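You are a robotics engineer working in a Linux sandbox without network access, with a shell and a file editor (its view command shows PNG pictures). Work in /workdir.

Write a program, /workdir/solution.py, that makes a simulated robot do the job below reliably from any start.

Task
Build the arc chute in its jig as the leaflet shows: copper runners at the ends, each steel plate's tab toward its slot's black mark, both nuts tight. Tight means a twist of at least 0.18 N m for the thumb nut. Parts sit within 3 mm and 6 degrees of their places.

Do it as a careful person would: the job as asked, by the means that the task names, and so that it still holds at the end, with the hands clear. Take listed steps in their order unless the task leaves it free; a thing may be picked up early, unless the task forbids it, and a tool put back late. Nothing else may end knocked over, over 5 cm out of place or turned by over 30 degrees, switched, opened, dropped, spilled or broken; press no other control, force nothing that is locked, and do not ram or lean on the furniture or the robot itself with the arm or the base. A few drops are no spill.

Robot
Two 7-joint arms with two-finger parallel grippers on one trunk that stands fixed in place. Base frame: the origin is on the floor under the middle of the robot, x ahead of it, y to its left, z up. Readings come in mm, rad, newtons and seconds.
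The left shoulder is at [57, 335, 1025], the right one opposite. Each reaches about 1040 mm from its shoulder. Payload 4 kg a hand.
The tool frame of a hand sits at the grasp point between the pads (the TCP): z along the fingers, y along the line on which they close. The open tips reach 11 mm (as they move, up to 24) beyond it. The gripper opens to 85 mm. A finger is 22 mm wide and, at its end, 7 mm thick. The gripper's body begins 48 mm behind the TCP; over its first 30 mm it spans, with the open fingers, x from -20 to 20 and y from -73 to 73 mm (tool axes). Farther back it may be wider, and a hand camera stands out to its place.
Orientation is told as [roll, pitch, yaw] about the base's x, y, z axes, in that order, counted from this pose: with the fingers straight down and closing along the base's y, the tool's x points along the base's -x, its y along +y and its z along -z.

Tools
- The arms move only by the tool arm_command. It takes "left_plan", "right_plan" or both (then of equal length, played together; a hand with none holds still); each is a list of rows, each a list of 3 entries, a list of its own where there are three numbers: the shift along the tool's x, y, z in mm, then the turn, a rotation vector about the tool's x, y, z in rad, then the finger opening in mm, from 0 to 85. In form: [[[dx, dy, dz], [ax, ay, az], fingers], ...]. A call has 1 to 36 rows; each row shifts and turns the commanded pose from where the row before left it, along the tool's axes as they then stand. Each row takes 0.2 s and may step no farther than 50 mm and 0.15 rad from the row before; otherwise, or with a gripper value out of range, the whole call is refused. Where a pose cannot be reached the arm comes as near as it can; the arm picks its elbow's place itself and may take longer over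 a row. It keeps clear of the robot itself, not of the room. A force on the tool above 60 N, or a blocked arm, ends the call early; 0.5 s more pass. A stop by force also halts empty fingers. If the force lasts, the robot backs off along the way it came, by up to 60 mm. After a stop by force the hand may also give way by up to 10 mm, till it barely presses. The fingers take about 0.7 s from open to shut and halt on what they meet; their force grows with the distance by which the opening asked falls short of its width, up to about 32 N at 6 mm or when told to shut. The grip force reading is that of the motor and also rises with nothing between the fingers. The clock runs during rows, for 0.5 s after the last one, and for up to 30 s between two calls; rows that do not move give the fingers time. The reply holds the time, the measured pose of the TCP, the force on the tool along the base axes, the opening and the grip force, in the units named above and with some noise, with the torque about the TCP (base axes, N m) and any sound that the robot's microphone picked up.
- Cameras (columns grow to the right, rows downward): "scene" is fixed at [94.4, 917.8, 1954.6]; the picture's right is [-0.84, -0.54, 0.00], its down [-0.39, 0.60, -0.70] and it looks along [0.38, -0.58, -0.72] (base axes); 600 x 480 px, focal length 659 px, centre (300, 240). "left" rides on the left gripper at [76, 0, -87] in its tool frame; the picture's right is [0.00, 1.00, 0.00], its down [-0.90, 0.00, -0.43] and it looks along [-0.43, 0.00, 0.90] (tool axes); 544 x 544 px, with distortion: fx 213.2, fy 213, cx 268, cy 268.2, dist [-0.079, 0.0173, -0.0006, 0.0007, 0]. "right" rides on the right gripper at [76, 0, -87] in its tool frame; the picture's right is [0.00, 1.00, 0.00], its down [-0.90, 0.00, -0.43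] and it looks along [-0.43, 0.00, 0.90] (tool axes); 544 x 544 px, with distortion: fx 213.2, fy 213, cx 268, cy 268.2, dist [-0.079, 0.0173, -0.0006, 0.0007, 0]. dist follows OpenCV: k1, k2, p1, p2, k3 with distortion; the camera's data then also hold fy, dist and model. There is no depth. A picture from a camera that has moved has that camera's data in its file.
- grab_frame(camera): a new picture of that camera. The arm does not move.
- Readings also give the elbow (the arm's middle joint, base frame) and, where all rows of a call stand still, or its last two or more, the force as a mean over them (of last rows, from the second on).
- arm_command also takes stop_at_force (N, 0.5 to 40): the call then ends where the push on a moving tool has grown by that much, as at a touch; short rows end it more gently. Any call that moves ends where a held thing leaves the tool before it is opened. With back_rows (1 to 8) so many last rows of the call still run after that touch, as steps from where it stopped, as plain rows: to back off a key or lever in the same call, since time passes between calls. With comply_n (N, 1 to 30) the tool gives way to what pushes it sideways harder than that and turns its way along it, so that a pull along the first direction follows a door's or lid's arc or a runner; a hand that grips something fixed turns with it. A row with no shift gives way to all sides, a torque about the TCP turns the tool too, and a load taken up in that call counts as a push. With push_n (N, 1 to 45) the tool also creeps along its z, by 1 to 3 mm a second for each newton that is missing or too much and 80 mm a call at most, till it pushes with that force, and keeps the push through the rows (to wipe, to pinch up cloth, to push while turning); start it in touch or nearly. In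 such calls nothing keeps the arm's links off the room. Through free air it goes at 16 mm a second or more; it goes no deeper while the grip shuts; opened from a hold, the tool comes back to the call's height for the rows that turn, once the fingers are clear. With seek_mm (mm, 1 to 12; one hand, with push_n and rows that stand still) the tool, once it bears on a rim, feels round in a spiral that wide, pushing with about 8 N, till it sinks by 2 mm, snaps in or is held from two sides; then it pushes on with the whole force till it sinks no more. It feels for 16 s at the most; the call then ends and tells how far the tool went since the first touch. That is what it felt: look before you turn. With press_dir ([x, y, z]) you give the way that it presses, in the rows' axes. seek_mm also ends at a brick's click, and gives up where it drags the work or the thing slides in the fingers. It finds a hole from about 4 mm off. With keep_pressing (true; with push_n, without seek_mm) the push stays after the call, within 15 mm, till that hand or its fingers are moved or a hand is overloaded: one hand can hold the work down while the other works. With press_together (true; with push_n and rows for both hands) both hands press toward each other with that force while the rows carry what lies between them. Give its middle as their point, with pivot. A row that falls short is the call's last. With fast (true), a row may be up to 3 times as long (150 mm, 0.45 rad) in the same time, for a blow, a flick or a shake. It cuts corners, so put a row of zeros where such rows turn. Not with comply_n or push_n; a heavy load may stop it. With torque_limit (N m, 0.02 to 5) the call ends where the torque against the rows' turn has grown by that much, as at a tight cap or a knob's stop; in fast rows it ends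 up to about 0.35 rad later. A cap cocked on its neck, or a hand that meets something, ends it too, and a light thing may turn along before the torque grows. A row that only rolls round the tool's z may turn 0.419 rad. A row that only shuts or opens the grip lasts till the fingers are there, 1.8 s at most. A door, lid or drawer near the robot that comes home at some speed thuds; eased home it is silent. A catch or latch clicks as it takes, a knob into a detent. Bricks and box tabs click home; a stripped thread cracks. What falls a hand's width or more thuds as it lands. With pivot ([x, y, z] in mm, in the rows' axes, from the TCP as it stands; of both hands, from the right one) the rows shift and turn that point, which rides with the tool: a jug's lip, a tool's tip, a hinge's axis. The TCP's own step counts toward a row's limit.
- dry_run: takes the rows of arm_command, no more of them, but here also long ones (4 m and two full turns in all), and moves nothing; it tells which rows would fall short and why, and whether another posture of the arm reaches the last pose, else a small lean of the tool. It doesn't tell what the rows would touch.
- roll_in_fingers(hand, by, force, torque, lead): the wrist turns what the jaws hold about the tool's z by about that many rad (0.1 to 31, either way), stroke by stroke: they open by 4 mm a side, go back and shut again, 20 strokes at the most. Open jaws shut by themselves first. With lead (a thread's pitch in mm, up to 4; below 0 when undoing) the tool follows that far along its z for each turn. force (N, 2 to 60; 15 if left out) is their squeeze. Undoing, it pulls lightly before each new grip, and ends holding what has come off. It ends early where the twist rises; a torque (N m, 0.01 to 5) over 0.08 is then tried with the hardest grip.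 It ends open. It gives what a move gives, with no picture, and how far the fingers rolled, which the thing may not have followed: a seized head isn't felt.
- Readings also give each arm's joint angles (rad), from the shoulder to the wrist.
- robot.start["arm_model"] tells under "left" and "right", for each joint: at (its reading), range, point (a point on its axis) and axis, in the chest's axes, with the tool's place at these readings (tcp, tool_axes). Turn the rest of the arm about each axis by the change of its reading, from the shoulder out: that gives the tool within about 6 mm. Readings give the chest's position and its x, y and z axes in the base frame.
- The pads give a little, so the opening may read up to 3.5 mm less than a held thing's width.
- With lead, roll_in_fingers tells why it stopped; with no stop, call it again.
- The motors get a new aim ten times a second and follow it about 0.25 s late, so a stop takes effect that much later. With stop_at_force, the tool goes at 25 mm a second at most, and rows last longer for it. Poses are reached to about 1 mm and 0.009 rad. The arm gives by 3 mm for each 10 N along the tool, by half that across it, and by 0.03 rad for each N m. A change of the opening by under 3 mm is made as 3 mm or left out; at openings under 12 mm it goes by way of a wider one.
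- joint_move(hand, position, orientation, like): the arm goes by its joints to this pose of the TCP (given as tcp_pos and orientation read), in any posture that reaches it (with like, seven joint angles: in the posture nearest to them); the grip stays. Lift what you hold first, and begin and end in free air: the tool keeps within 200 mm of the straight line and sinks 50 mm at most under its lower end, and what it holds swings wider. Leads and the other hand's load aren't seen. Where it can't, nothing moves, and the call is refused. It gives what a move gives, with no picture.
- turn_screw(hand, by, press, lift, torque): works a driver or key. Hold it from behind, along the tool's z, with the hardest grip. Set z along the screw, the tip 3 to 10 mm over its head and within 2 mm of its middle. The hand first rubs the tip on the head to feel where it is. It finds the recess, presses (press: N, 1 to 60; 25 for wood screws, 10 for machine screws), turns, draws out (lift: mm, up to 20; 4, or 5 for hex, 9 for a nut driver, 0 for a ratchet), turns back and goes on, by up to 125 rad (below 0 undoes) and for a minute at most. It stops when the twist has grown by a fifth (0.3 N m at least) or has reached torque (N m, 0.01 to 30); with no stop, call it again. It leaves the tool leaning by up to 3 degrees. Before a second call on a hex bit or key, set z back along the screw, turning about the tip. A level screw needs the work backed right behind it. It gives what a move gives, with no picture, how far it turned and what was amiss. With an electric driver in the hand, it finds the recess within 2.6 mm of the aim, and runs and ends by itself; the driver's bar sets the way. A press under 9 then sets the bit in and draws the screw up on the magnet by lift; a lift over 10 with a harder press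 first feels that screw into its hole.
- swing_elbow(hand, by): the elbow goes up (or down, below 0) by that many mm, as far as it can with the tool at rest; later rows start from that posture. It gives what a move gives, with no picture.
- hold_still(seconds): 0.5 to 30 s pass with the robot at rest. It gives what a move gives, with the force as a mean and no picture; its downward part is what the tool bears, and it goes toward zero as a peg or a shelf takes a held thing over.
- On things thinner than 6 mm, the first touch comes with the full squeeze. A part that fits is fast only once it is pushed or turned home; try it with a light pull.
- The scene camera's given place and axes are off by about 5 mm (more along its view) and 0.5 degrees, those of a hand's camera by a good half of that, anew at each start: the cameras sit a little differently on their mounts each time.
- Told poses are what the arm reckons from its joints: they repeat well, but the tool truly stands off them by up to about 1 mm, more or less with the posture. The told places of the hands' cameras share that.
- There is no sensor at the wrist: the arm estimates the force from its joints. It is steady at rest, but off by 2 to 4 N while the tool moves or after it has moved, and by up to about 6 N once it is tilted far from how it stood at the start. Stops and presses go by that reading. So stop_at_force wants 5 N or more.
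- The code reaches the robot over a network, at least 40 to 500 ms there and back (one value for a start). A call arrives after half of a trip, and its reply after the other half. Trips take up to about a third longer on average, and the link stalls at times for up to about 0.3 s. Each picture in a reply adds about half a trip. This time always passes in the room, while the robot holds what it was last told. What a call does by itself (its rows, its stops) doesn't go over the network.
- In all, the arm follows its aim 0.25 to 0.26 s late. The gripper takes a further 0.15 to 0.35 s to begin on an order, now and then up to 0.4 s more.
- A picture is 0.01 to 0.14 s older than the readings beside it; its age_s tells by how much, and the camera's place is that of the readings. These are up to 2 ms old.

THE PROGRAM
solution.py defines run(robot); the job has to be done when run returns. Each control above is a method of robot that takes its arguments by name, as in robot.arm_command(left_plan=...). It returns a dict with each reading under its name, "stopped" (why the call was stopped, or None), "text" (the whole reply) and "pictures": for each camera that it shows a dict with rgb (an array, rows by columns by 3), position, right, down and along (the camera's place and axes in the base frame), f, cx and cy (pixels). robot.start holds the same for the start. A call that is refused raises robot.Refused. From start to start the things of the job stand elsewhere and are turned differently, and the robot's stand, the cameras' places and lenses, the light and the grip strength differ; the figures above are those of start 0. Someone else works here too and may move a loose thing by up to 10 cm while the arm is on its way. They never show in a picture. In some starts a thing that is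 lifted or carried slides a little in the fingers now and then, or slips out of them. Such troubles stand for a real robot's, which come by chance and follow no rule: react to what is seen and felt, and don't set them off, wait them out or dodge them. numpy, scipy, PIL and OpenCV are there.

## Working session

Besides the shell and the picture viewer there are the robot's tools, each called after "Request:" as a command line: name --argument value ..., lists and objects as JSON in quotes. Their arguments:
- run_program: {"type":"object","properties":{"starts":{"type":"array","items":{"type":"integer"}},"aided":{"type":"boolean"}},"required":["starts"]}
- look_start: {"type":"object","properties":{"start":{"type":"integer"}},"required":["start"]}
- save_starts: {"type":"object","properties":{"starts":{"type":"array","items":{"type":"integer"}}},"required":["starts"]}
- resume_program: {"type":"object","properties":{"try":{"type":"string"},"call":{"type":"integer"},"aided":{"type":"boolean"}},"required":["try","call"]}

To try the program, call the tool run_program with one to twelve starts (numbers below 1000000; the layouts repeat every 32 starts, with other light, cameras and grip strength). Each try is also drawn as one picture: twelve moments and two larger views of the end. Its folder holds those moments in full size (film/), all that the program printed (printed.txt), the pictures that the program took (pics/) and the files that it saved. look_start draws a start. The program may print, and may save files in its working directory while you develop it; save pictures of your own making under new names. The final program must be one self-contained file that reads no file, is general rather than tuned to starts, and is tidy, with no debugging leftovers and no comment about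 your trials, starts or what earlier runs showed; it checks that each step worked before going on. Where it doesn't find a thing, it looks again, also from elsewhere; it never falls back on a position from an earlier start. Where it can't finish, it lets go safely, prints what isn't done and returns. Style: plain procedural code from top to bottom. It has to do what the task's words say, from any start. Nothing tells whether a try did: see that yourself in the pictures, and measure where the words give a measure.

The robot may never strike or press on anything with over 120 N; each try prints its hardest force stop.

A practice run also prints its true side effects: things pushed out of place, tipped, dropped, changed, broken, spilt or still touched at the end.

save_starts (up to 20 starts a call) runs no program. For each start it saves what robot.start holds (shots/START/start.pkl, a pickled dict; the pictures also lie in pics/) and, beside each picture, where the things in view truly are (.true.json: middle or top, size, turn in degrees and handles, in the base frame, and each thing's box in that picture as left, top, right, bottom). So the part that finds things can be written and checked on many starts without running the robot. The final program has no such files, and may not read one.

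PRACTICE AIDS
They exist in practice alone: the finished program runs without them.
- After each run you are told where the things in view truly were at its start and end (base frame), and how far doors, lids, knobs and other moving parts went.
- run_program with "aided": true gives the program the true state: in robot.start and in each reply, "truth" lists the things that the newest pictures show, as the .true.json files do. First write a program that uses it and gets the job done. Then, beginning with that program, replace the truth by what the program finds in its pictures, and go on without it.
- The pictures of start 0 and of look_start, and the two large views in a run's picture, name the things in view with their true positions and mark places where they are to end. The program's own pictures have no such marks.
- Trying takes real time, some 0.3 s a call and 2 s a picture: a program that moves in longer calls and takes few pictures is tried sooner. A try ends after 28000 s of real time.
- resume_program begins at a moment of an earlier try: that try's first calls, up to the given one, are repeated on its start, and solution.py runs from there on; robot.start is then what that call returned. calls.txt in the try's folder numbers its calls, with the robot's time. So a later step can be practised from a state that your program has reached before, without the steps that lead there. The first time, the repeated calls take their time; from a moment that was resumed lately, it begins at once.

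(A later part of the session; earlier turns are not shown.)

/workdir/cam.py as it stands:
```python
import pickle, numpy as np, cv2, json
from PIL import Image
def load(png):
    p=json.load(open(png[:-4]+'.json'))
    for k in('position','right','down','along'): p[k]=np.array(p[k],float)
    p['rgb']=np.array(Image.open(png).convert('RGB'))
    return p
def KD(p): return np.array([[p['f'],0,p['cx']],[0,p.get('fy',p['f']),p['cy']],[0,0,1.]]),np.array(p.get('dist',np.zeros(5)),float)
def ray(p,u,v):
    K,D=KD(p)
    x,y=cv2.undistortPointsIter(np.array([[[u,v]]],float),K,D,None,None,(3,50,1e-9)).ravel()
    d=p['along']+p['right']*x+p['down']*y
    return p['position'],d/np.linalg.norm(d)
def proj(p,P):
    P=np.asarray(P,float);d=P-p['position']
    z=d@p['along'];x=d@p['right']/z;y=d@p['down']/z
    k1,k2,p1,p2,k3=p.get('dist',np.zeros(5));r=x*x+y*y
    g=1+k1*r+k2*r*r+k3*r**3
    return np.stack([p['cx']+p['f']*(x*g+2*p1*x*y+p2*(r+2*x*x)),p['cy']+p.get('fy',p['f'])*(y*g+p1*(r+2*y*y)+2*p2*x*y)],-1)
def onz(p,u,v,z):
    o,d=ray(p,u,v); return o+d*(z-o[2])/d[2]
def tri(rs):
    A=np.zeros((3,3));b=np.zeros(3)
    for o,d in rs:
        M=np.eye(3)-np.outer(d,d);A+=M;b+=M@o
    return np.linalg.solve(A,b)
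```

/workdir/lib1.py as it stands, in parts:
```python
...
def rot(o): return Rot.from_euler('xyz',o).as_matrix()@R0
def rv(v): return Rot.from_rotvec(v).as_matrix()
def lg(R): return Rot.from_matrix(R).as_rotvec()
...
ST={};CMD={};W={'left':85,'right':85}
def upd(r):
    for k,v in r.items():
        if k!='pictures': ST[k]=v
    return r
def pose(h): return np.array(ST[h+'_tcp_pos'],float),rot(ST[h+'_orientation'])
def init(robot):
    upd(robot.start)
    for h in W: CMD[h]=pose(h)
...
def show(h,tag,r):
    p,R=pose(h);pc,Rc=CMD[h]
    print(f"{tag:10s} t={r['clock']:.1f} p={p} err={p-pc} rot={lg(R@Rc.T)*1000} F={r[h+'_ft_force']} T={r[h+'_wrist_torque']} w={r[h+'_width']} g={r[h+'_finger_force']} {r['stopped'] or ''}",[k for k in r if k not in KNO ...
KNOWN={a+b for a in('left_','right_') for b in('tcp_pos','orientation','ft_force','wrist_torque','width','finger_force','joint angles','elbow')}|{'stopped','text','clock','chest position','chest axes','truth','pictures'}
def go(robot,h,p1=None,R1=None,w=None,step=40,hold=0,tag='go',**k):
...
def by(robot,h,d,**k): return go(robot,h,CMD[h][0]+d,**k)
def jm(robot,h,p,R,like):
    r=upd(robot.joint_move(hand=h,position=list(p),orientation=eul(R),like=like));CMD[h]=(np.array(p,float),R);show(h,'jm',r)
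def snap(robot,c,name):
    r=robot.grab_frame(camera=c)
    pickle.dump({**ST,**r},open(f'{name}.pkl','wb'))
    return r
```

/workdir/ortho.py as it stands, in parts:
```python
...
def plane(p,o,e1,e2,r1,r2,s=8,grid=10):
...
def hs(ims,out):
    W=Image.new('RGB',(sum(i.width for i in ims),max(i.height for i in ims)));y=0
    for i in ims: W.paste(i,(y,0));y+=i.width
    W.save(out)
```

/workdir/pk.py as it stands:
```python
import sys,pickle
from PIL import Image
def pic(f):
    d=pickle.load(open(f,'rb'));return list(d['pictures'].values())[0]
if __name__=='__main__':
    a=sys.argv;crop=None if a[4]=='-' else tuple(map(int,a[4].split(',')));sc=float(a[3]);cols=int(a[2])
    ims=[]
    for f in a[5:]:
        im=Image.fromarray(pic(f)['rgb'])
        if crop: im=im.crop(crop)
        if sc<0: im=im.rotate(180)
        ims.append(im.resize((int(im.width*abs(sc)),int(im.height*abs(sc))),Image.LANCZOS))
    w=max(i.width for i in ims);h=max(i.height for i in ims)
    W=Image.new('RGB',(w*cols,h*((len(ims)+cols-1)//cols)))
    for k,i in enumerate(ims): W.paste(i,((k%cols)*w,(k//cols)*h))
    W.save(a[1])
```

View /workdir/v/a.png

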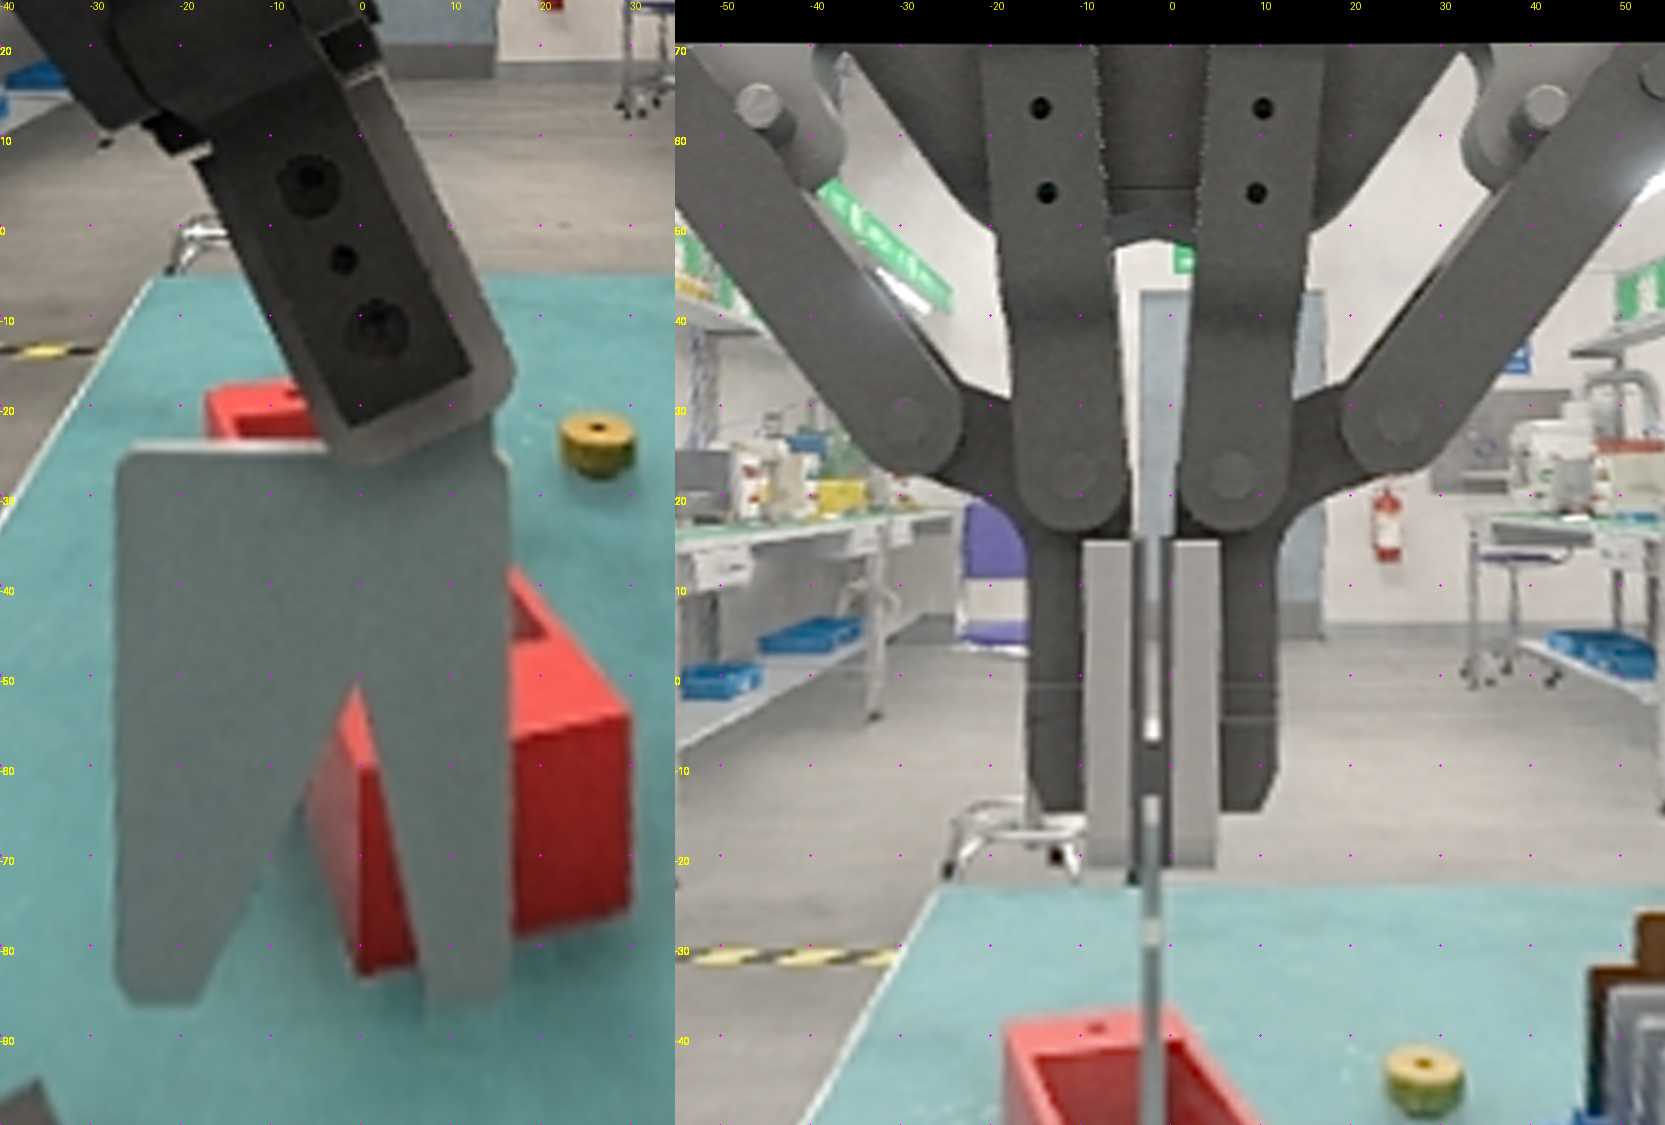

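```bash
cd /workdir; cat >> lib1.py <<'E'
A=np.array
def hand(az,t):
    a,t=np.radians([az,t]);x=A([np.cos(t)*np.cos(a),np.cos(t)*np.sin(a),np.sin(t)]);z=A([np.sin(t)*np.cos(a),np.sin(t)*np.sin(a),-np.cos(t)])
    return np.column_stack([x,np.cross(z,x),z])
def ext(w): return 24-13*(57.15-np.sqrt(57.15**2-(w/2-4.9)**2))/14.1
def tcp(pt,R,d): return A(pt,float)-R[:,2]*d
def swing(robot,h,pt,R1,n=None,w=None,tag='swing',dz=0,**k):
    p,R=CMD[h];v=lg(R1@R.T);n=n or int(np.ceil(np.linalg.norm(v)/.12));pl=[]
    if w is not None: W[h]=w
    pp,RR=p,R
    for i in range(1,n+1):
        Q=rv(v*i/n);q=pt+Q@(p-pt)+[0,0,dz*i/n]
        pl.append([(RR.T@(q-pp)).tolist(),lg(RR.T@Q@R).tolist(),W[h]]);pp,RR=q,Q@R
    r=upd(robot.arm_command(**{h+'_plan':pl},**k));CMD[h]=(pp,RR);show(h,tag,r)
    if r['stopped']: CMD[h]=pose(h)
    return r
def truth(name,r,zmin=0): print('   TRUTH',[(t['centre'],t['yaw'],t['tilt'],t['foot_top_z']) for t in r['truth'] if t['name']==name and t['centre'][2]>zmin])
KNOWN|={'left_mean force','right_mean force'}
E
cat lib1.py > solution.py; cat >> solution.py <<'E'
def run(robot):
    init(robot)
    h='left';T=hand(0,30)
    for a,s in(('left',1),('right',-1)): jm(robot,a,[620,280*s,950],T,[0.1,0.8,0,1.2,0,0.8,0])
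    for t in (0,30):
        go(robot,h,[620,450,850],hand(0,t),w=0);go(robot,h,[620,450,772])
        r=by(robot,h,[0,0,-14],step=1,stop_at_force=6,tag='touch');print(r['text'].splitlines()[-3:])
        go(robot,h,hold=3);by(robot,h,[0,0,50])
    go(robot,h,[620,450,900])
    go(robot,'right',[700,-170,895],hand(90,57))
    def pick(y,x,zp,T):
        g=A([750+x,y,745+zp])
        go(robot,h,tcp(g+[0,0,60],T,13),T,w=12);go(robot,h,tcp(g,T,13),step=15,hold=1);go(robot,h,w=0,tag='grip')
        by(robot,h,[0,0,40],step=10,tag='lift');by(robot,h,[0,0,90])
    def put(y,x,zp,T,n):
        g=A([725+x,y,753+zp])
        go(robot,h,tcp(g+[0,0,122],T,13),T,hold=1);r=snap(robot,'right',n+'a');truth('splitter plate',r,790);truth('arc runner',r,790)
        go(robot,h,tcp(g+[0,0,47],T,13),step=20,hold=1);snap(robot,'right',n+'b')
        go(robot,h,tcp(g+[0,0,17],T,13),step=3,stop_at_force=10,tag='insert');snap(robot,'right',n+'c')
        go(robot,h,w=6,hold=2,tag='open');by(robot,h,[0,0,60],step=20);r=snap(robot,'right',n+'d');truth('splitter plate',r,787);truth('arc runner',r,787);snap(robot,h,n+'e')
        by(robot,h,[0,0,40])
    pick(345,-12,57,T);put(65,-12,57,T,'r')
    pick(215,11,69,T)
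    go(robot,h,tcp([620,460,940],hand(-90,30),13),hand(-90,30))
    g=A([620,460,740+69.])
    go(robot,h,tcp(g+[0,0,6],hand(-90,30),13),step=30)
    go(robot,h,tcp(g+[0,0,-1],hand(-90,30),13),step=1,stop_at_force=6,tag='stand')
    go(robot,h,w=6,hold=1)
    swing(robot,h,g,hand(-90,-30));r=snap(robot,'scene','st');truth('splitter plate',r)
    go(robot,h,w=0,tag='grip');by(robot,h,[0,0,135]);
    go(robot,h,tcp([680,200,945],hand(-150,-30),13),hand(-150,-30));print(ST['left_joint angles'])
    put(55,-11,69,hand(180,-30),'n');print(ST['left_joint angles'])
    go(robot,h,[680,200,945],hand(-90,0))
    pick(237,11,69,T);put(45,11,69,T,'f')
    go(robot,h,[650,300,950])
E
```

```text
(no output)
```

Request:
run_program --starts '[0]' --aided true

```text
start 0: the program ran to its end; ended at 112 s after 73 calls; force stops 0; side effects: none; picture: runs/006_start0/film.png
truly, at the start (base frame, mm): arc runner middle [750.0, 345.0, 784.0], turned -90.0 degrees; splitter plate middle [750.0, 323.0, 784.0], turned -90.0 degrees; splitter plate middle [750.0, 301.0, 784.0], turned -90.0 degrees; splitter plate middle [750.0, 281.0, 784.0], turned -90.0 degrees; splitter plate middle [750.0, 259.0, 784.0], turned -90.0 degrees; splitter plate middle [750.0, 237.0, 784.0], turned -90.0 degrees; splitter plate middle [750.0, 215.0, 784.0], turned -90.0 degrees; splitter plate middle [750.0, -213.0, 784.0], turned -90.0 degrees; splitter plate middle [750.0, -235.0, 784.0], turned -90.0 degrees; splitter plate middle [750.0, -257.0, 784.0], turned -90.0 degrees; splitter plate middle [750.0, -281.0, 784.0], turned -90.0 degrees; splitter plate middle [750.0, -301.0, 784.0], turned -90.0 degrees; splitter plate middle [750.0, -325.0, 784.0], turned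 -90.0 degrees; arc runner middle [750.0, -345.0, 784.0], turned -90.0 degrees; chute hood middle [603.0, 284.0, 759.0], turned 106.0 degrees; flame filter middle [842.0, -453.0, 744.0], turned -131.0 degrees
truly, at the end (base frame, mm): arc runner middle [725.0, 66.0, 791.0], turned -90.0 degrees; splitter plate middle [750.0, 323.0, 784.0], turned -90.0 degrees; splitter plate middle [750.0, 301.0, 784.0], turned -90.0 degrees; splitter plate middle [750.0, 281.0, 784.0], turned -90.0 degrees; splitter plate middle [750.0, 259.0, 784.0], turned -90.0 degrees; splitter plate middle [725.0, 46.0, 791.0], turned -90.0 degrees; splitter plate middle [724.0, 55.0, 791.0], turned 90.0 degrees; splitter plate middle [750.0, -213.0, 784.0], turned -90.0 degrees; splitter plate middle [750.0, -235.0, 784.0], turned -90.0 degrees; splitter plate middle [750.0, -257.0, 784.0], turned -90.0 degrees; splitter plate middle [750.0, -281.0, 784.0], turned -90.0 degrees; splitter plate middle [750.0, -301.0, 784.0], turned -90.0 degrees; splitter plate middle [750.0, -325.0, 784.0], turned -90.0 degrees; chute hood middle [603.0, 284.0, 759.0], turned 106.0 degrees; flame filter middle [842.0, -453.0, 744.0], turned -131.0 degrees; vent grille middle [583.0, 58.0, 746.0], turned -55.0 degrees
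)]
   TRUTH [([725.0, 66.0, 791.0], -90.0, 1, [752.0, 830.0])]
go         t=86.8 p=[707.3  54.  949. ] err=[-0.2  -1.   -1.26] rot=[ 6.05 -1.42 -3.5 ] F=[-1.2, 0.5, 0.4] T=[0.04, 0.13, -0.22] w=6.0 g=0.1  []
[0.101, 0.883, -0.878, 1.243, 1.162, 1.044, 1.991]
go         t=89.9 p=[679.9 200.2 944.4] err=[-0.1  0.2 -0.6] rot=[ 0.   0.  -2.8] F=[-0.6, -0.1, -0.1] T=[0.01, 0.0, -0.1] w=6.0 g=0.1  []
go         t=93.6 p=[754.  237.6 884.5] err=[-0.5   0.6  -0.76] rot=[ 4.32 -3.41 -1.09] F=[-0.6, 0.2, 0.5] T=[-0.04, 0.16, -0.16] w=12.0 g=0.0  []
go         t=95.9 p=[754.  237.  824.8] err=[-0.5   0.   -0.46] rot=[ 4.32 -3.41 -2.09] F=[-0.9, 0.2, -0.8] T=[0.1, -0.03, -0.03] w=12.0 g=0.1  []
grip       t=97.0 p=[754.  236.5 824.9] err=[-0.5  -0.5  -0.36] rot=[ 2.59 -3.41 -2.09] F=[-0.4, -0.6, -0.9] T=[-0.05, 0.01, -0.11] w=2.3 g=26.8  []
lift       t=98.4 p=[753.3 237.5 865.4] err=[-1.2   0.5   0.14] rot=[ 2.59 -1.41 -2.09] F=[-0.7, -0.2, 0.4] T=[0.08, 0.02, -0.1] w=2.3 g=26.7  []
go         t=99.5 p=[753.9 237.1 955.2] err=[-0.6   0.1  -0.06] rot=[ 1.73 -0.4  -0.59] F=[0.0, -0.4, -0.7] T=[0.18, 0.11, -0.16] w=2.3 g=26.7  []
go         t=101.3 p=[728.   44.8 955.1] err=[-1.5  -0.2  -0.16] rot=[ 1.73 -1.4  -2.59] F=[0.0, 0.5, 0.1] T=[-0.17, 0.26, -0.07] w=2.3 g=26.3  []
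   TRUTH [([724.0, 45.0, 914.0], -90.0, 0, [875.0, 953.0]), ([724.0, 55.0, 791.0], 90.0, 0, [752.0, 830.0])]
   TRUTH [([725.0, 66.0, 791.0], -90.0, 1, [752.0, 830.0])]
go         t=103.0 p=[728.4  45.6 880.5] err=[-1.1   0.6   0.24] rot=[ 1.73 -1.4  -2.59] F=[0.0, 0.2, -0.4] T=[0.05, 0.08, -0.21] w=2.3 g=26.7  []
insert     t=105.6 p=[728.7  45.6 849.6] err=[-0.8   0.6  -0.66] rot=[ 3.46 -1.41 -1.59] F=[-0.2, 0.2, 0.2] T=[-0.03, 0.26, -0.17] w=2.3 g=27.1  []
open       t=107.4 p=[728.8  45.6 849.8] err=[-0.7   0.6  -0.46] rot=[ 3.46 -1.41 -1.59] F=[-0.1, 0.3, 0.7] T=[-0.05, 0.27, -0.19] w=6.0 g=0.0  []
go         t=108.5 p=[728.3  45.6 910.2] err=[-1.2   0.6  -0.06] rot=[ 1.73 -1.4  -2.59] F=[-0.1, 0.1, -0.3] T=[-0.15, 0.03, -0.15] w=6.0 g=0.1  []
   TRUTH [([725.0, 46.0, 791.0], -90.0, 0, [752.0, 830.0]), ([724.0, 55.0, 791.0], 90.0, 0, [752.0, 830.0])]
   TRUTH [([725.0, 66.0, 791.0], -90.0, 1, [752.0, 830.0])]
go         t=109.5 p=[728.2  45.8 949.7] err=[-1.3   0.8  -0.56] rot=[ 1.73 -1.4  -2.59] F=[0.8, 0.4, -0.1] T=[-0.02, 0.12, -0.08] w=6.0 g=0.0  []
go         t=111.5 p=[649.3 299.9 949.5] err=[-0.7 -0.1 -0.5] rot=[-0.01 -3.4  -3.59] F=[-0.4, -0.8, 0.6] T=[0.22, 0.24, -0.27] w=6.0 g=0.0  []
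```

```bash
cd /workdir; R=runs/006_start0; head -52 $R/printed.txt | cut -c1-175; python3 pk.py v/a.png 3 2 130,0,410,330 $R/ra.pkl $R/na.pkl $R/fa.pkl $R/rc.pkl $R/nc.pkl $R/fd.pkl
```

```text
jm         t=6.2 p=[619.9 280.  949.5] err=[-0.1  0.  -0.5] rot=[-4.33 -0.41  1.09] F=[-0.7, 1.1, -0.1] T=[-0.25, 0.07, -0.21] w=85.3 g=0.0  []
jm         t=12.7 p=[ 620.  -279.8  950.4] err=[0.  0.2 0.4] rot=[-3.46 -0.41  1.59] F=[-1.5, -0.2, -1.0] T=[0.09, -0.27, -0.17] w=85.3 g=0.1  []
go         t=14.7 p=[619.8 450.1 849.7] err=[-0.2  0.1 -0.3] rot=[-3.   2.   0.6] F=[-0.4, -0.1, 0.9] T=[0.34, -0.07, -0.1] w=0.0 g=26.0  []
go         t=15.7 p=[620.8 449.6 772.5] err=[ 0.8 -0.4  0.5] rot=[-2.    0.   -1.59] F=[-0.7, 0.6, 1.5] T=[-0.15, 0.14, -0.17] w=0.0 g=26.0  []
touch      t=19.0 p=[620.1 450.  763.7] err=[0.1 0.  5.7] rot=[-3.    2.    0.41] F=[-1.1, 1.0, 1.9] T=[-0.04, 0.06, -0.04] w=0.0 g=26.5 stopped in row 14 (left hand): the for
['chest position: [0.0, 0.0, 1024.9]', 'chest axes: [[1.0, 0.0, 0.0], [0.0, 1.0, 0.0], [0.0, 0.0, 1.0]]', "stopped in row 14 (left hand): the force on the tool changed by as m
go         t=20.3 p=[620.4 450.  763.7] err=[0.3 0.  0. ] rot=[ 0. -2.  0.] F=[-0.2, 0.9, 1.1] T=[-0.03, 0.04, -0.02] w=0.0 g=25.7  []
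go         t=21.3 p=[619.9 449.9 813.5] err=[-0.2 -0.1 -0.2] rot=[-0.   -2.   -0.81] F=[-0.2, 0.6, 0.3] T=[-0.02, 0.16, 0.0] w=0.0 g=25.7  []
go         t=22.7 p=[619.2 449.4 850.2] err=[-0.8 -0.6  0.2] rot=[ 4.33 -1.41 -1.09] F=[1.2, -1.0, -0.7] T=[0.13, 0.33, 0.0] w=0.0 g=25.8  []
go         t=23.7 p=[620.  450.8 771.7] err=[ 0.   0.8 -0.3] rot=[ 2.59 -1.41 -2.09] F=[-0.5, 0.0, 0.5] T=[0.08, 0.07, -0.31] w=0.0 g=25.9  []
touch      t=26.3 p=[620.2 450.1 766.2] err=[0.2 0.1 8.2] rot=[ 2.6  -0.41 -2.09] F=[0.1, -0.8, 1.2] T=[0.12, 0.13, 0.03] w=0.0 g=25.7 stopped in row 10 (left hand): the force
['chest position: [0.0, 0.0, 1024.9]', 'chest axes: [[1.0, 0.0, 0.0], [0.0, 1.0, 0.0], [0.0, 0.0, 1.0]]', "stopped in row 10 (left hand): the force on the tool changed by as m
go         t=27.7 p=[620.3 450.2 766.2] err=[0.1 0.1 0. ] rot=[0. 0. 0.] F=[0.2, -0.9, 1.3] T=[0.13, 0.14, 0.04] w=0.0 g=25.2  []
go         t=28.6 p=[619.7 450.6 816.1] err=[-0.5  0.5 -0.1] rot=[ 1.73 -0.    3.  ] F=[-0.5, -0.6, 0.1] T=[0.24, 0.11, -0.1] w=0.0 g=26.7  []
go         t=29.9 p=[619.6 449.9 900. ] err=[-0.4 -0.1  0. ] rot=[-0.  0.  2.] F=[-0.7, -0.2, -0.4] T=[-0.08, 0.11, -0.2] w=0.0 g=26.1  []
go         t=32.9 p=[ 699.7 -170.6  895.2] err=[-0.3 -0.6  0.2] rot=[-4.84 -0.02  6.8 ] F=[0.1, -0.8, 0.0] T=[0.33, -0.17, -0.17] w=85.3 g=0.2  []
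go         t=35.0 p=[731.1 346.6 873.9] err=[-0.4   1.6   0.64] rot=[ 2.59 -2.4  -0.09] F=[0.3, 0.4, 0.7] T=[0.05, 0.13, 0.02] w=12.0 g=0.0  []
go         t=37.3 p=[731.8 345.4 813.1] err=[ 0.3   0.4  -0.16] rot=[ 2.59 -2.41 -2.09] F=[-0.9, 0.5, 0.0] T=[-0.1, 0.17, -0.16] w=12.0 g=0.1  []
grip       t=38.5 p=[731.8 345.5 812.8] err=[ 0.3   0.5  -0.46] rot=[ 4.32 -2.41 -1.09] F=[-0.9, 0.7, 0.2] T=[-0.08, 0.21, -0.15] w=2.3 g=26.5  []
lift       t=39.8 p=[731.2 345.5 853. ] err=[-0.3   0.5  -0.26] rot=[ 3.46 -0.4   0.41] F=[-0.1, 0.1, -1.6] T=[-0.08, 0.22, -0.17] w=2.3 g=26.5  []
go         t=41.0 p=[730.8 345.2 943.5] err=[-0.7   0.2   0.24] rot=[ 3.46 -0.4   0.41] F=[0.3, 0.2, -0.6] T=[-0.03, 0.42, -0.12] w=2.3 g=26.8  []
go         t=43.4 p=[706.3  64.7 944.5] err=[-0.2  -0.3   1.24] rot=[ 3.46 -1.41 -1.59] F=[-0.4, 0.6, 0.0] T=[-0.1, 0.3, -0.14] w=2.3 g=26.8  []
   TRUTH []
   TRUTH [([724.0, 65.0, 915.0], -90.0, 0, [876.0, 954.0])]
go         t=45.0 p=[706.4  65.5 868.5] err=[-0.1   0.5   0.24] rot=[ 3.46 -1.41 -1.59] F=[0.2, 0.6, -0.6] T=[-0.21, 0.19, -0.15] w=2.3 g=26.6  []
insert     t=47.7 p=[706.3  65.6 838.2] err=[-0.2   0.6  -0.06] rot=[ 3.46 -0.41 -1.59] F=[-0.4, 0.4, 0.3] T=[-0.08, 0.28, -0.29] w=2.3 g=26.5  []
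open       t=49.5 p=[706.4  65.7 838.6] err=[-0.1   0.7   0.34] rot=[ 3.46 -0.4   0.41] F=[-0.3, 0.8, 1.1] T=[-0.08, 0.28, -0.3] w=6.0 g=0.0  []
go         t=50.6 p=[706.4  65.5 898.1] err=[-0.1   0.5  -0.16] rot=[ 3.46 -0.4   0.41] F=[-0.3, 0.0, -1.0] T=[0.23, 0.05, -0.14] w=6.0 g=0.1  []
   TRUTH []
   TRUTH [([725.0, 65.0, 791.0], -90.0, 0, [752.0, 830.0])]
go         t=51.6 p=[706.1  64.9 937.7] err=[-0.4  -0.1  -0.56] rot=[ 3.46 -0.41 -1.59] F=[-0.6, -0.2, -0.3] T=[0.04, 0.1, -0.16] w=6.0 g=0.0  []
go         t=53.1 p=[753.8 214.9 885.2] err=[-0.7  -0.1  -0.06] rot=[ 1.73 -0.4  -0.59] F=[-0.7, -0.7, 0.7] T=[0.17, 0.17, -0.25] w=12.0 g=0.0  []
go         t=54.7 p=[754.1 215.4 825.1] err=[-0.4   0.4  -0.16] rot=[ 3.46 -1.41 -1.59] F=[-1.2, 0.6, -0.1] T=[0.08, 0.25, -0.1] w=12.0 g=0.0  []
grip       t=55.9 p=[754.4 214.9 825. ] err=[-0.1  -0.1  -0.26] rot=[ 1.73 -1.4  -0.59] F=[-1.0, 0.2, 0.1] T=[0.02, 0.36, -0.09] w=2.3 g=26.5  []
lift       t=58.0 p=[754.4 215.3 864.4] err=[-0.1   0.3  -0.86] rot=[ 3.46 -1.41 -1.59] F=[-1.0, 0.6, -0.4] T=[-0.32, -0.1, -0.23] w=2.3 g=26.2  []
go         t=59.1 p=[753.5 215.2 954.6] err=[-1.    0.2  -0.66] rot=[3.47 0.6  0.41] F=[0.1, -0.4, -1.1] T=[-0.16, 0.07, -0.08] w=2.3 g=27.0  []
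go         t=62.9 p=[619.8 465.4 951.4] err=[-0.2  -1.1   0.14] rot=[-3.4   1.72  2.2 ] F=[0.2, 0.5, -1.3] T=[-0.12, 0.16, -0.29] w=2.3 g=26.2  []
go         t=64.6 p=[619.8 465.6 825.8] err=[-0.2  -0.9  -0.46] rot=[-0.4 -0.   1.2] F=[0.8, -0.4, -0.2] T=[-0.02, 0.3, -0.16] w=2.3 g=26.2  []
stand      t=66.6 p=[620.2 465.6 820.1] err=[ 0.2  -0.9   0.84] rot=[-2.4  -1.73  1.21] F=[1.1, -0.8, 2.0] T=[-0.07, 0.13, -0.2] w=2.3 g=26.8  []
go         t=68.1 p=[620.1 465.6 818.4] err=[ 0.1  -0.9  -0.86] rot=[-2.4  -1.73  3.21] F=[0.9, 0.6, 0.0] T=[0.06, 0.24, -0.25] w=6.5 g=0.0  []
swing      t=70.4 p=[619.8 454.5 819.6] err=[-0.2   0.13 -0.16] rot=[ 1.41 -4.33 -0.3 ] F=[-0.9, 0.6, 0.8] T=[-0.05, 0.14, -0.12] w=6.5 g=0.0  []
   TRUTH [([750.0, 323.0, 784.0], -90.0, 2, [745.0, 823.0]), ([750.0, 301.0, 784.0], -90.0, 2, [745.0, 823.0]), ([750.0, 281.0, 784.0], -90.0, 2, [745.0, 823.0]), ([750.0, 259
grip       t=71.7 p=[620.3 453.6 820.2] err=[ 0.3  -0.77  0.44] rot=[ 1.4 -2.6  0.7] F=[-1.5, 1.1, 2.2] T=[-0.2, 0.2, -0.21] w=2.3 g=27.0  []
go         t=73.0 p=[619.4 454.5 954.4] err=[-0.6   0.13 -0.36] rot=[ 0.4 -2.6  0.7] F=[-1.4, 0.3, -0.3] T=[0.06, 0.12, -0.21] w=2.3 g=27.2  []
go         t=75.2 p=[674.2 196.4 954.9] err=[-0.17 -0.35 -1.36] rot=[ 1.7   0.52 -0.6 ] F=[-0.5, 0.3, -0.4] T=[0.14, 0.15, -0.11] w=2.3 g=26.8  []
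[-0.009, 0.759, -0.782, 1.403, 1.112, 1.147, 1.566]
go         t=77.5 p=[707.1  55.3 953.7] err=[-0.4   0.3  -1.56] rot=[ 1.73 -1.4   1.  ] F=[-0.1, 0.2, 0.5] T=[0.08, 0.18, -0.15] w=2.3 g=26.5  []
   TRUTH [([723.0, 55.0, 913.0], 90.0, 0, [874.0, 952.0])]
   TRUTH [([725.0, 65.0, 791.0], -90.0, 0, [752.0, 830.0])]
go         t=79.3 p=[706.6  55.7 879.6] err=[-0.9   0.7  -0.66] rot=[ 1.73 -1.4   3.  ] F=[-0.6, -0.3, 0.9] T=[0.2, 0.25, -0.21] w=2.3 g=27.3  []
insert     t=82.0 p=[707.4  54.8 850. ] err=[-0.1  -0.2  -0.26] rot=[ 1.73 -5.4   3.  ] F=[1.3, 0.5, 1.2] T=[0.0, -0.09, -0.18] w=2.3 g=26.9  []
open       t=83.8 p=[706.9  55.9 849.6] err=[-0.6   0.9  -0.66] rot=[ 6.05 -1.42 -3.5 ] F=[-0.3, -0.3, 0.0] T=[0.02, 0.09, -0.1] w=6.0 g=0.2  []
```

View /workdir/v/a.png

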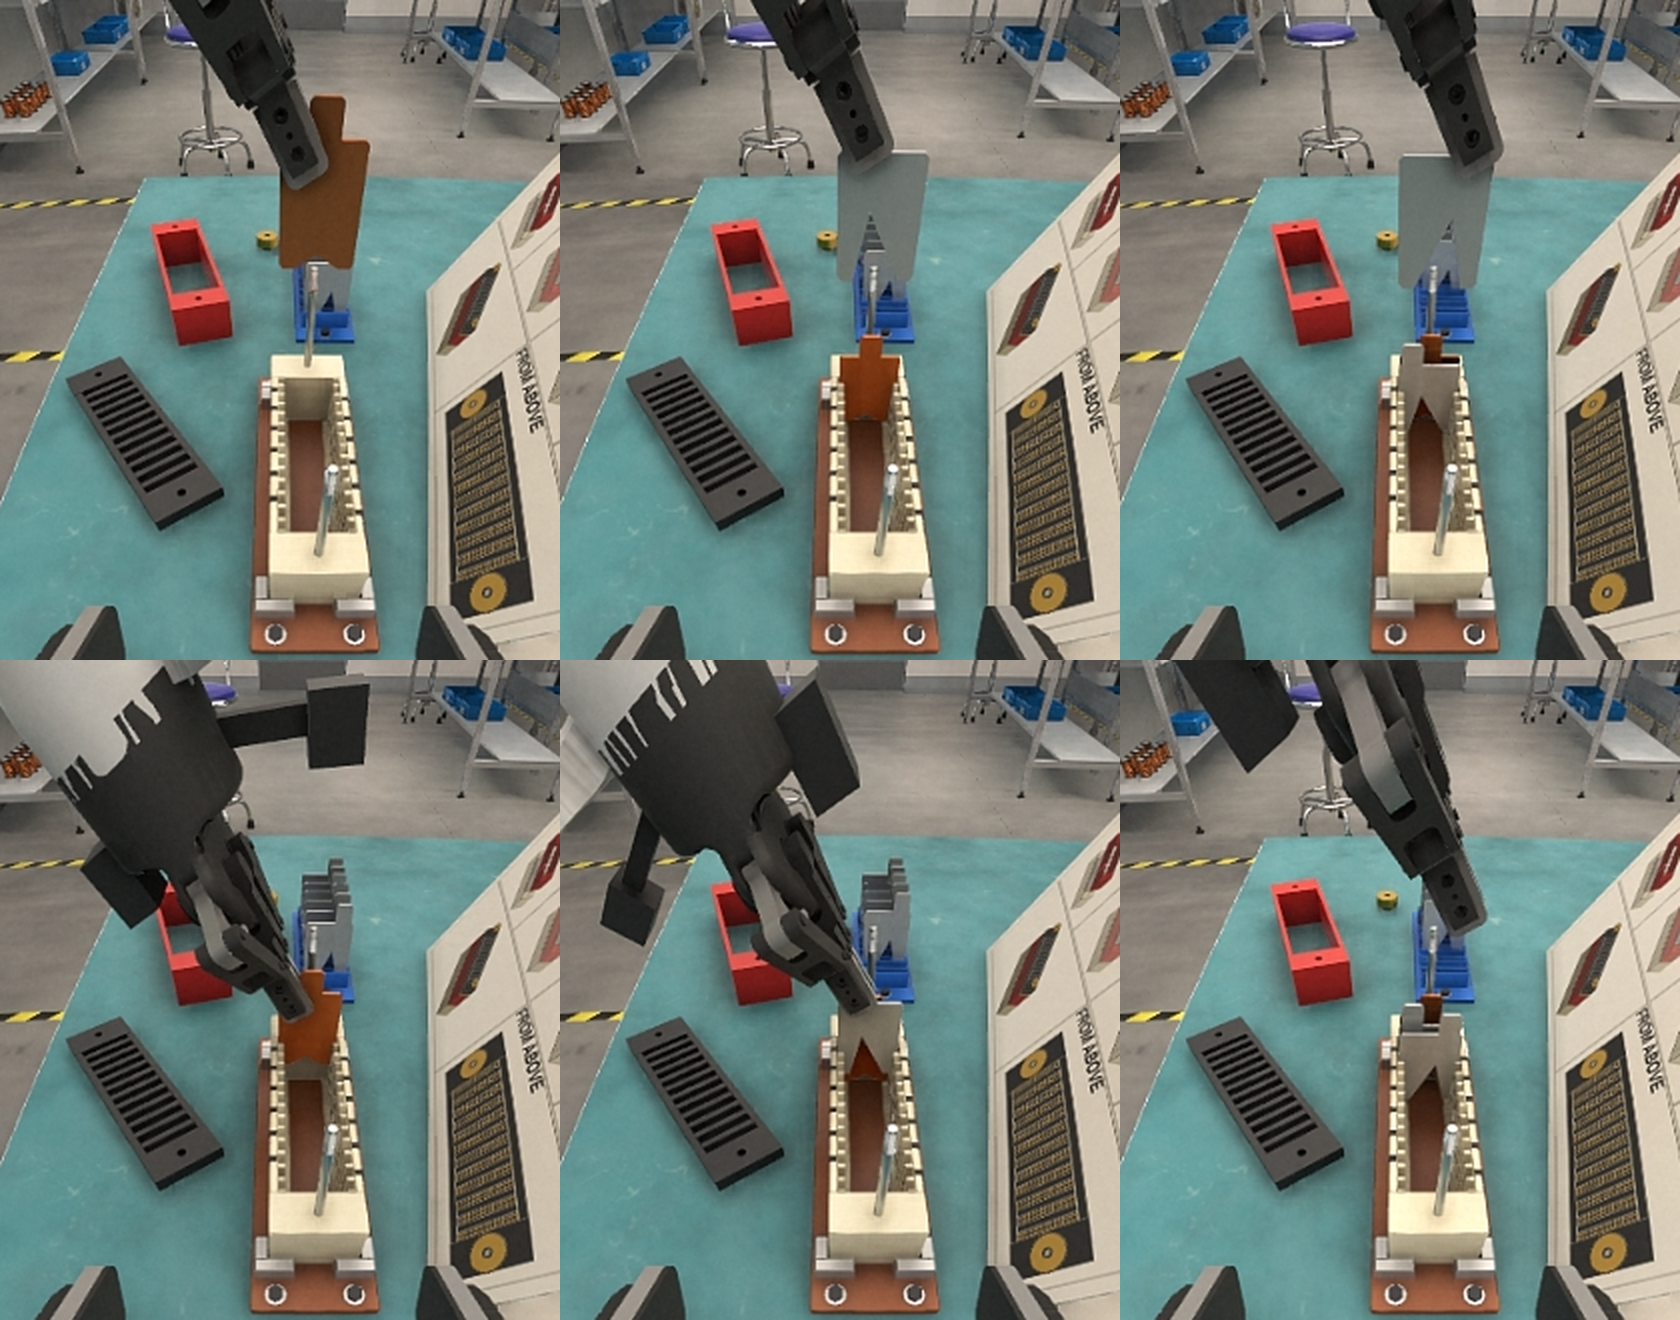

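```bash
cd /workdir; python3 -c "
from ortho import *
from lib1 import rot
R='runs/006_start0/'
ims=[]
for n in ('rc','nc'):
    d=pickle.load(open(R+n+'.pkl','rb'));p=d['pictures']['right'];T=rot(d['left_orientation'])
    p['rgb']=(255*(p['rgb']/255.)**.6).astype(np.uint8)
    ims.append(plane(p,d['left_tcp_pos'],T[:,0],-T[:,2],(-90,110),(-40,190),4,20))
hs(ims,'v/a.png')
"
cat lib1.py > solution.py; cat >> solution.py <<'E'
def run(robot):
    init(robot)
    go(robot,'right',[650,-330,950],hand(0,30))
    def stack(h,c,az,t,H,depth,seat,azj,n,wd):
        T=hand(az,t);tt=np.radians(t)
        e=ext(wd);low=e*np.cos(tt)+11*np.sin(tt)
        off=A([0,0,H-depth+low])-(e-6)*np.sin(tt)*A([np.cos(np.radians(az)),np.sin(np.radians(az)),0])
        c=A([*c,740.])
        go(robot,h,c+off+[0,0,100],T,w=80);snap(robot,h,n+'0')
        go(robot,h,c+off,step=15,hold=1);go(robot,h,w=0,tag='grip');snap(robot,h,n+'1')
        by(robot,h,[0,0,30],step=10);by(robot,h,[0,0,115])
        off=rv([0,0,np.radians(azj-az)])@off
        j=A([725,0,873.])
        go(robot,h,j+off+[-40,0,10],hand(azj,t));snap(robot,h,n+'2');print(ST[h+'_joint angles'])
        go(robot,h,j+off,hold=2);r=snap(robot,h,n+'3');snap(robot,'scene',n+'s')
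        for nm in('chute hood','flame filter','vent grille'): truth(nm,r,790)
        by(robot,h,[0,0,-14],step=1.5,stop_at_force=8,tag='enter');snap(robot,h,n+'4')
        go(robot,h,A([725,0,seat+2])+off,step=4,stop_at_force=12,tag='down')
        go(robot,h,w=72,hold=2);by(robot,h,[0,0,70],step=20);r=snap(robot,h,n+'5')
        for nm in('chute hood','flame filter','vent grille'): truth(nm,r,790)
        go(robot,h,[650,330*(1 if h=='left' else -1),950],hand(0,30))
    stack('left',(603,284),-74,30,39,18,794,-90,'h',56)
    stack('right',(842,-453),49,30,8,7,833,90,'f',52)
    stack('left',(583,58),-55,30,12,11,841,-90,'g',56)
E
```

```text
(no output)
```

View /workdir/v/a.png

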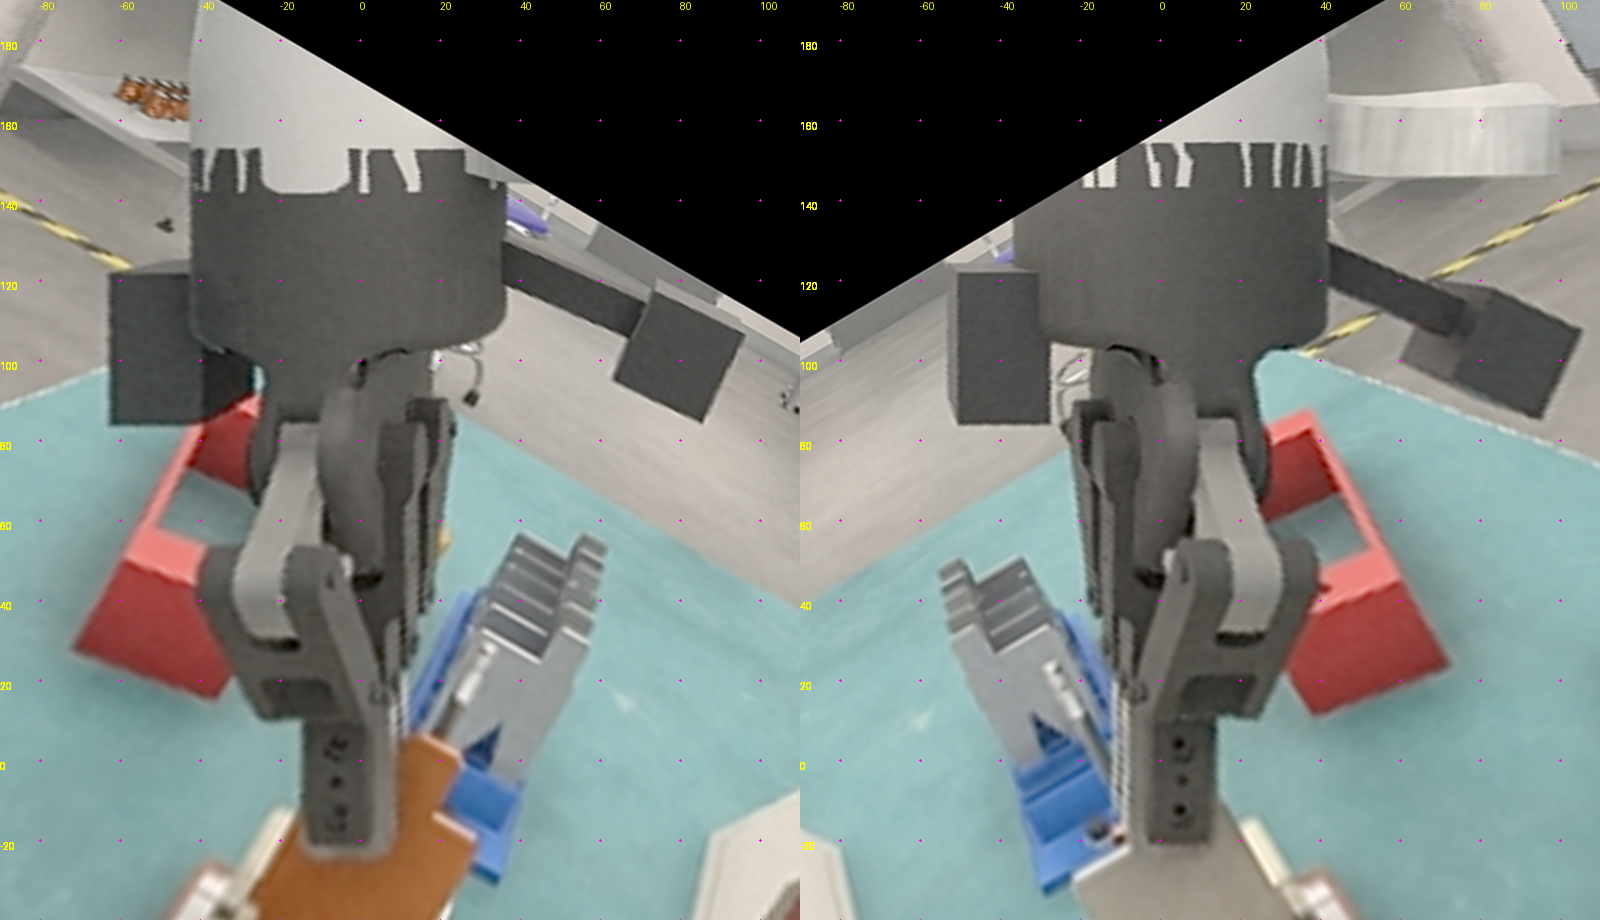

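Request:
resume_program --try "runs/006_start0" --call 73 --aided true

```text
start 0: the program ran to its end; ended at 187 s after 58 calls; force stops 0; side effects: none; picture: runs/007_start0/film.png
truly, at the start (base frame, mm): arc runner middle [750.0, 345.0, 784.0], turned -90.0 degrees; splitter plate middle [750.0, 323.0, 784.0], turned -90.0 degrees; splitter plate middle [750.0, 301.0, 784.0], turned -90.0 degrees; splitter plate middle [750.0, 281.0, 784.0], turned -90.0 degrees; splitter plate middle [750.0, 259.0, 784.0], turned -90.0 degrees; splitter plate middle [750.0, 237.0, 784.0], turned -90.0 degrees; splitter plate middle [750.0, 215.0, 784.0], turned -90.0 degrees; splitter plate middle [750.0, -213.0, 784.0], turned -90.0 degrees; splitter plate middle [750.0, -235.0, 784.0], turned -90.0 degrees; splitter plate middle [750.0, -257.0, 784.0], turned -90.0 degrees; splitter plate middle [750.0, -281.0, 784.0], turned -90.0 degrees; splitter plate middle [750.0, -301.0, 784.0], turned -90.0 degrees; splitter plate middle [750.0, -325.0, 784.0], turned -90.0 degrees; arc runner middle [750.0, -345.0, 784.0], turned -90.0 degrees; chute hood middle [603.0, 284.0, 759.0], turned 106.0 degrees; flame filter middle [842.0, -453.0, 744.0], turned -131.0 degrees
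truly, at the end (base frame, mm): splitter plate middle [750.0, 323.0, 784.0], turned -90.0 degrees; splitter plate middle [750.0, 301.0, 784.0], turned -90.0 degrees; splitter plate middle [750.0, 281.0, 784.0], turned -90.0 degrees; splitter plate middle [750.0, 259.0, 784.0], turned -90.0 degrees; splitter plate middle [750.0, -213.0, 784.0], turned -90.0 degrees; splitter plate middle [750.0, -235.0, 784.0], turned -90.0 degrees; splitter plate middle [750.0, -257.0, 784.0], turned -90.0 degrees; splitter plate middle [750.0, -281.0, 784.0], turned -90.0 degrees; splitter plate middle [750.0, -301.0, 784.0], turned -90.0 degrees; splitter plate middle [750.0, -325.0, 784.0], turned -90.0 degrees; arc runner middle [750.0, -345.0, 784.0], turned -90.0 degrees; chute hood middle [726.0, 1.0, 812.0], turned 90.0 degrees; flame filter middle [726.0, 0.0, 836.0], turned -90.0 degrees; vent grille middle [726.0, 1.0, 846.0], turned -90.0 degrees; thumb nut middle [689.0, 392.0, 748.0], turned 11.0 degrees; thumb nut middle [595.0, -425.0, 748.0], turned -17.0 degrees
30.6] err=[0.   0.34 1.54] rot=[ 1.4  -1.73 -3.2 ] F=[1.5, -0.4, 0.2] T=[0.23, 0.1, -0.02] w=72.3 g=0.2  []
   TRUTH [([726.0, 1.0, 812.0], 90.0, 0, [793.0, 832.0])]
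   TRUTH [([726.0, 0.0, 836.0], -90.0, 0, [832.0, 840.0])]
   TRUTH []
go         t=164.4 p=[ 649.2 -330.   950. ] err=[-0.8  0.   0. ] rot=[ 7.77 -3.43 -4.08] F=[0.5, -1.5, -0.6] T=[0.34, 0.02, -0.07] w=72.3 g=0.0  []
go         t=166.6 p=[579.7  63.7 864.5] err=[0.57 0.17 1.11] rot=[1.31 0.92 3.34] F=[1.0, -0.5, -0.5] T=[0.15, 0.25, -0.05] w=80.3 g=0.1  []
go         t=168.8 p=[579.1  64.3 763.8] err=[-0.03  0.77  0.41] rot=[0.31 2.34 6.34] F=[0.4, 0.0, 0.2] T=[0.26, 0.12, -0.09] w=80.3 g=0.1  []
grip       t=170.7 p=[579.5  64.  764.1] err=[0.37 0.47 0.71] rot=[0.31 2.34 6.34] F=[0.1, 0.5, 0.5] T=[0.12, 0.22, -0.22] w=55.9 g=31.6  []
go         t=171.9 p=[579.4  64.5 794.7] err=[0.27 0.97 1.31] rot=[0.31 2.34 6.34] F=[-0.4, -0.6, -2.2] T=[0.17, 0.11, -0.27] w=55.9 g=31.4  []
go         t=173.2 p=[580.3  64.5 908.9] err=[1.17 0.97 0.51] rot=[0.31 2.34 6.34] F=[-0.1, -0.5, -1.7] T=[0.2, 0.13, -0.23] w=55.9 g=31.8  []
go         t=174.8 p=[685.6   7.4 906.1] err=[ 0.6   0.65 -0.29] rot=[3.58 6.08 3.71] F=[0.4, 0.6, -2.2] T=[-0.01, 0.2, -0.28] w=55.9 g=31.7  []
[-0.073, 1.21, -1.19, 0.859, 0.635, 1.216, 0.941]
go         t=176.3 p=[726.    7.9 896.7] err=[1.   1.15 0.31] rot=[3.58 4.35 6.71] F=[1.0, 0.6, -2.0] T=[-0.23, 0.01, -0.4] w=55.9 g=31.4  []
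   TRUTH [([726.0, 1.0, 812.0], 90.0, 0, [793.0, 832.0])]
   TRUTH [([726.0, 0.0, 836.0], -90.0, 0, [832.0, 840.0])]
   TRUTH [([726.0, 0.0, 879.0], -90.0, 0, [872.0, 885.0])]
enter      t=179.0 p=[725.8   7.8 882.6] err=[0.8  1.05 0.21] rot=[3.58 4.35 6.71] F=[1.5, -0.1, -1.1] T=[0.08, 0.17, -0.41] w=55.9 g=31.7  []
down       t=180.5 p=[726.1   7.6 866.6] err=[1.1  0.85 0.21] rot=[3.58 4.35 7.71] F=[1.4, -0.5, -1.3] T=[0.26, 0.31, -0.21] w=55.9 g=31.8  []
go         t=182.0 p=[726.1   7.7 866.6] err=[1.1  0.95 0.21] rot=[3.58 4.35 6.71] F=[1.4, 0.0, -0.2] T=[0.09, 0.33, -0.22] w=72.3 g=0.0  []
go         t=183.4 p=[726.3   7.9 936.4] err=[1.3  1.15 0.01] rot=[5.58 4.37 7.72] F=[0.7, 0.3, -1.7] T=[0.02, 0.11, -0.31] w=72.3 g=0.1  []
   TRUTH [([726.0, 1.0, 812.0], 90.0, 0, [793.0, 832.0])]
   TRUTH [([726.0, 0.0, 836.0], -90.0, 0, [832.0, 840.0])]
   TRUTH [([726.0, 1.0, 846.0], -90.0, 0, [840.0, 852.0])]
go         t=186.5 p=[649.7 330.1 951.7] err=[-0.3  0.1  1.7] rot=[-6.07  1.57  7.1 ] F=[0.0, -0.9, -0.2] T=[0.27, 0.14, -0.12] w=72.3 g=0.1  []
```

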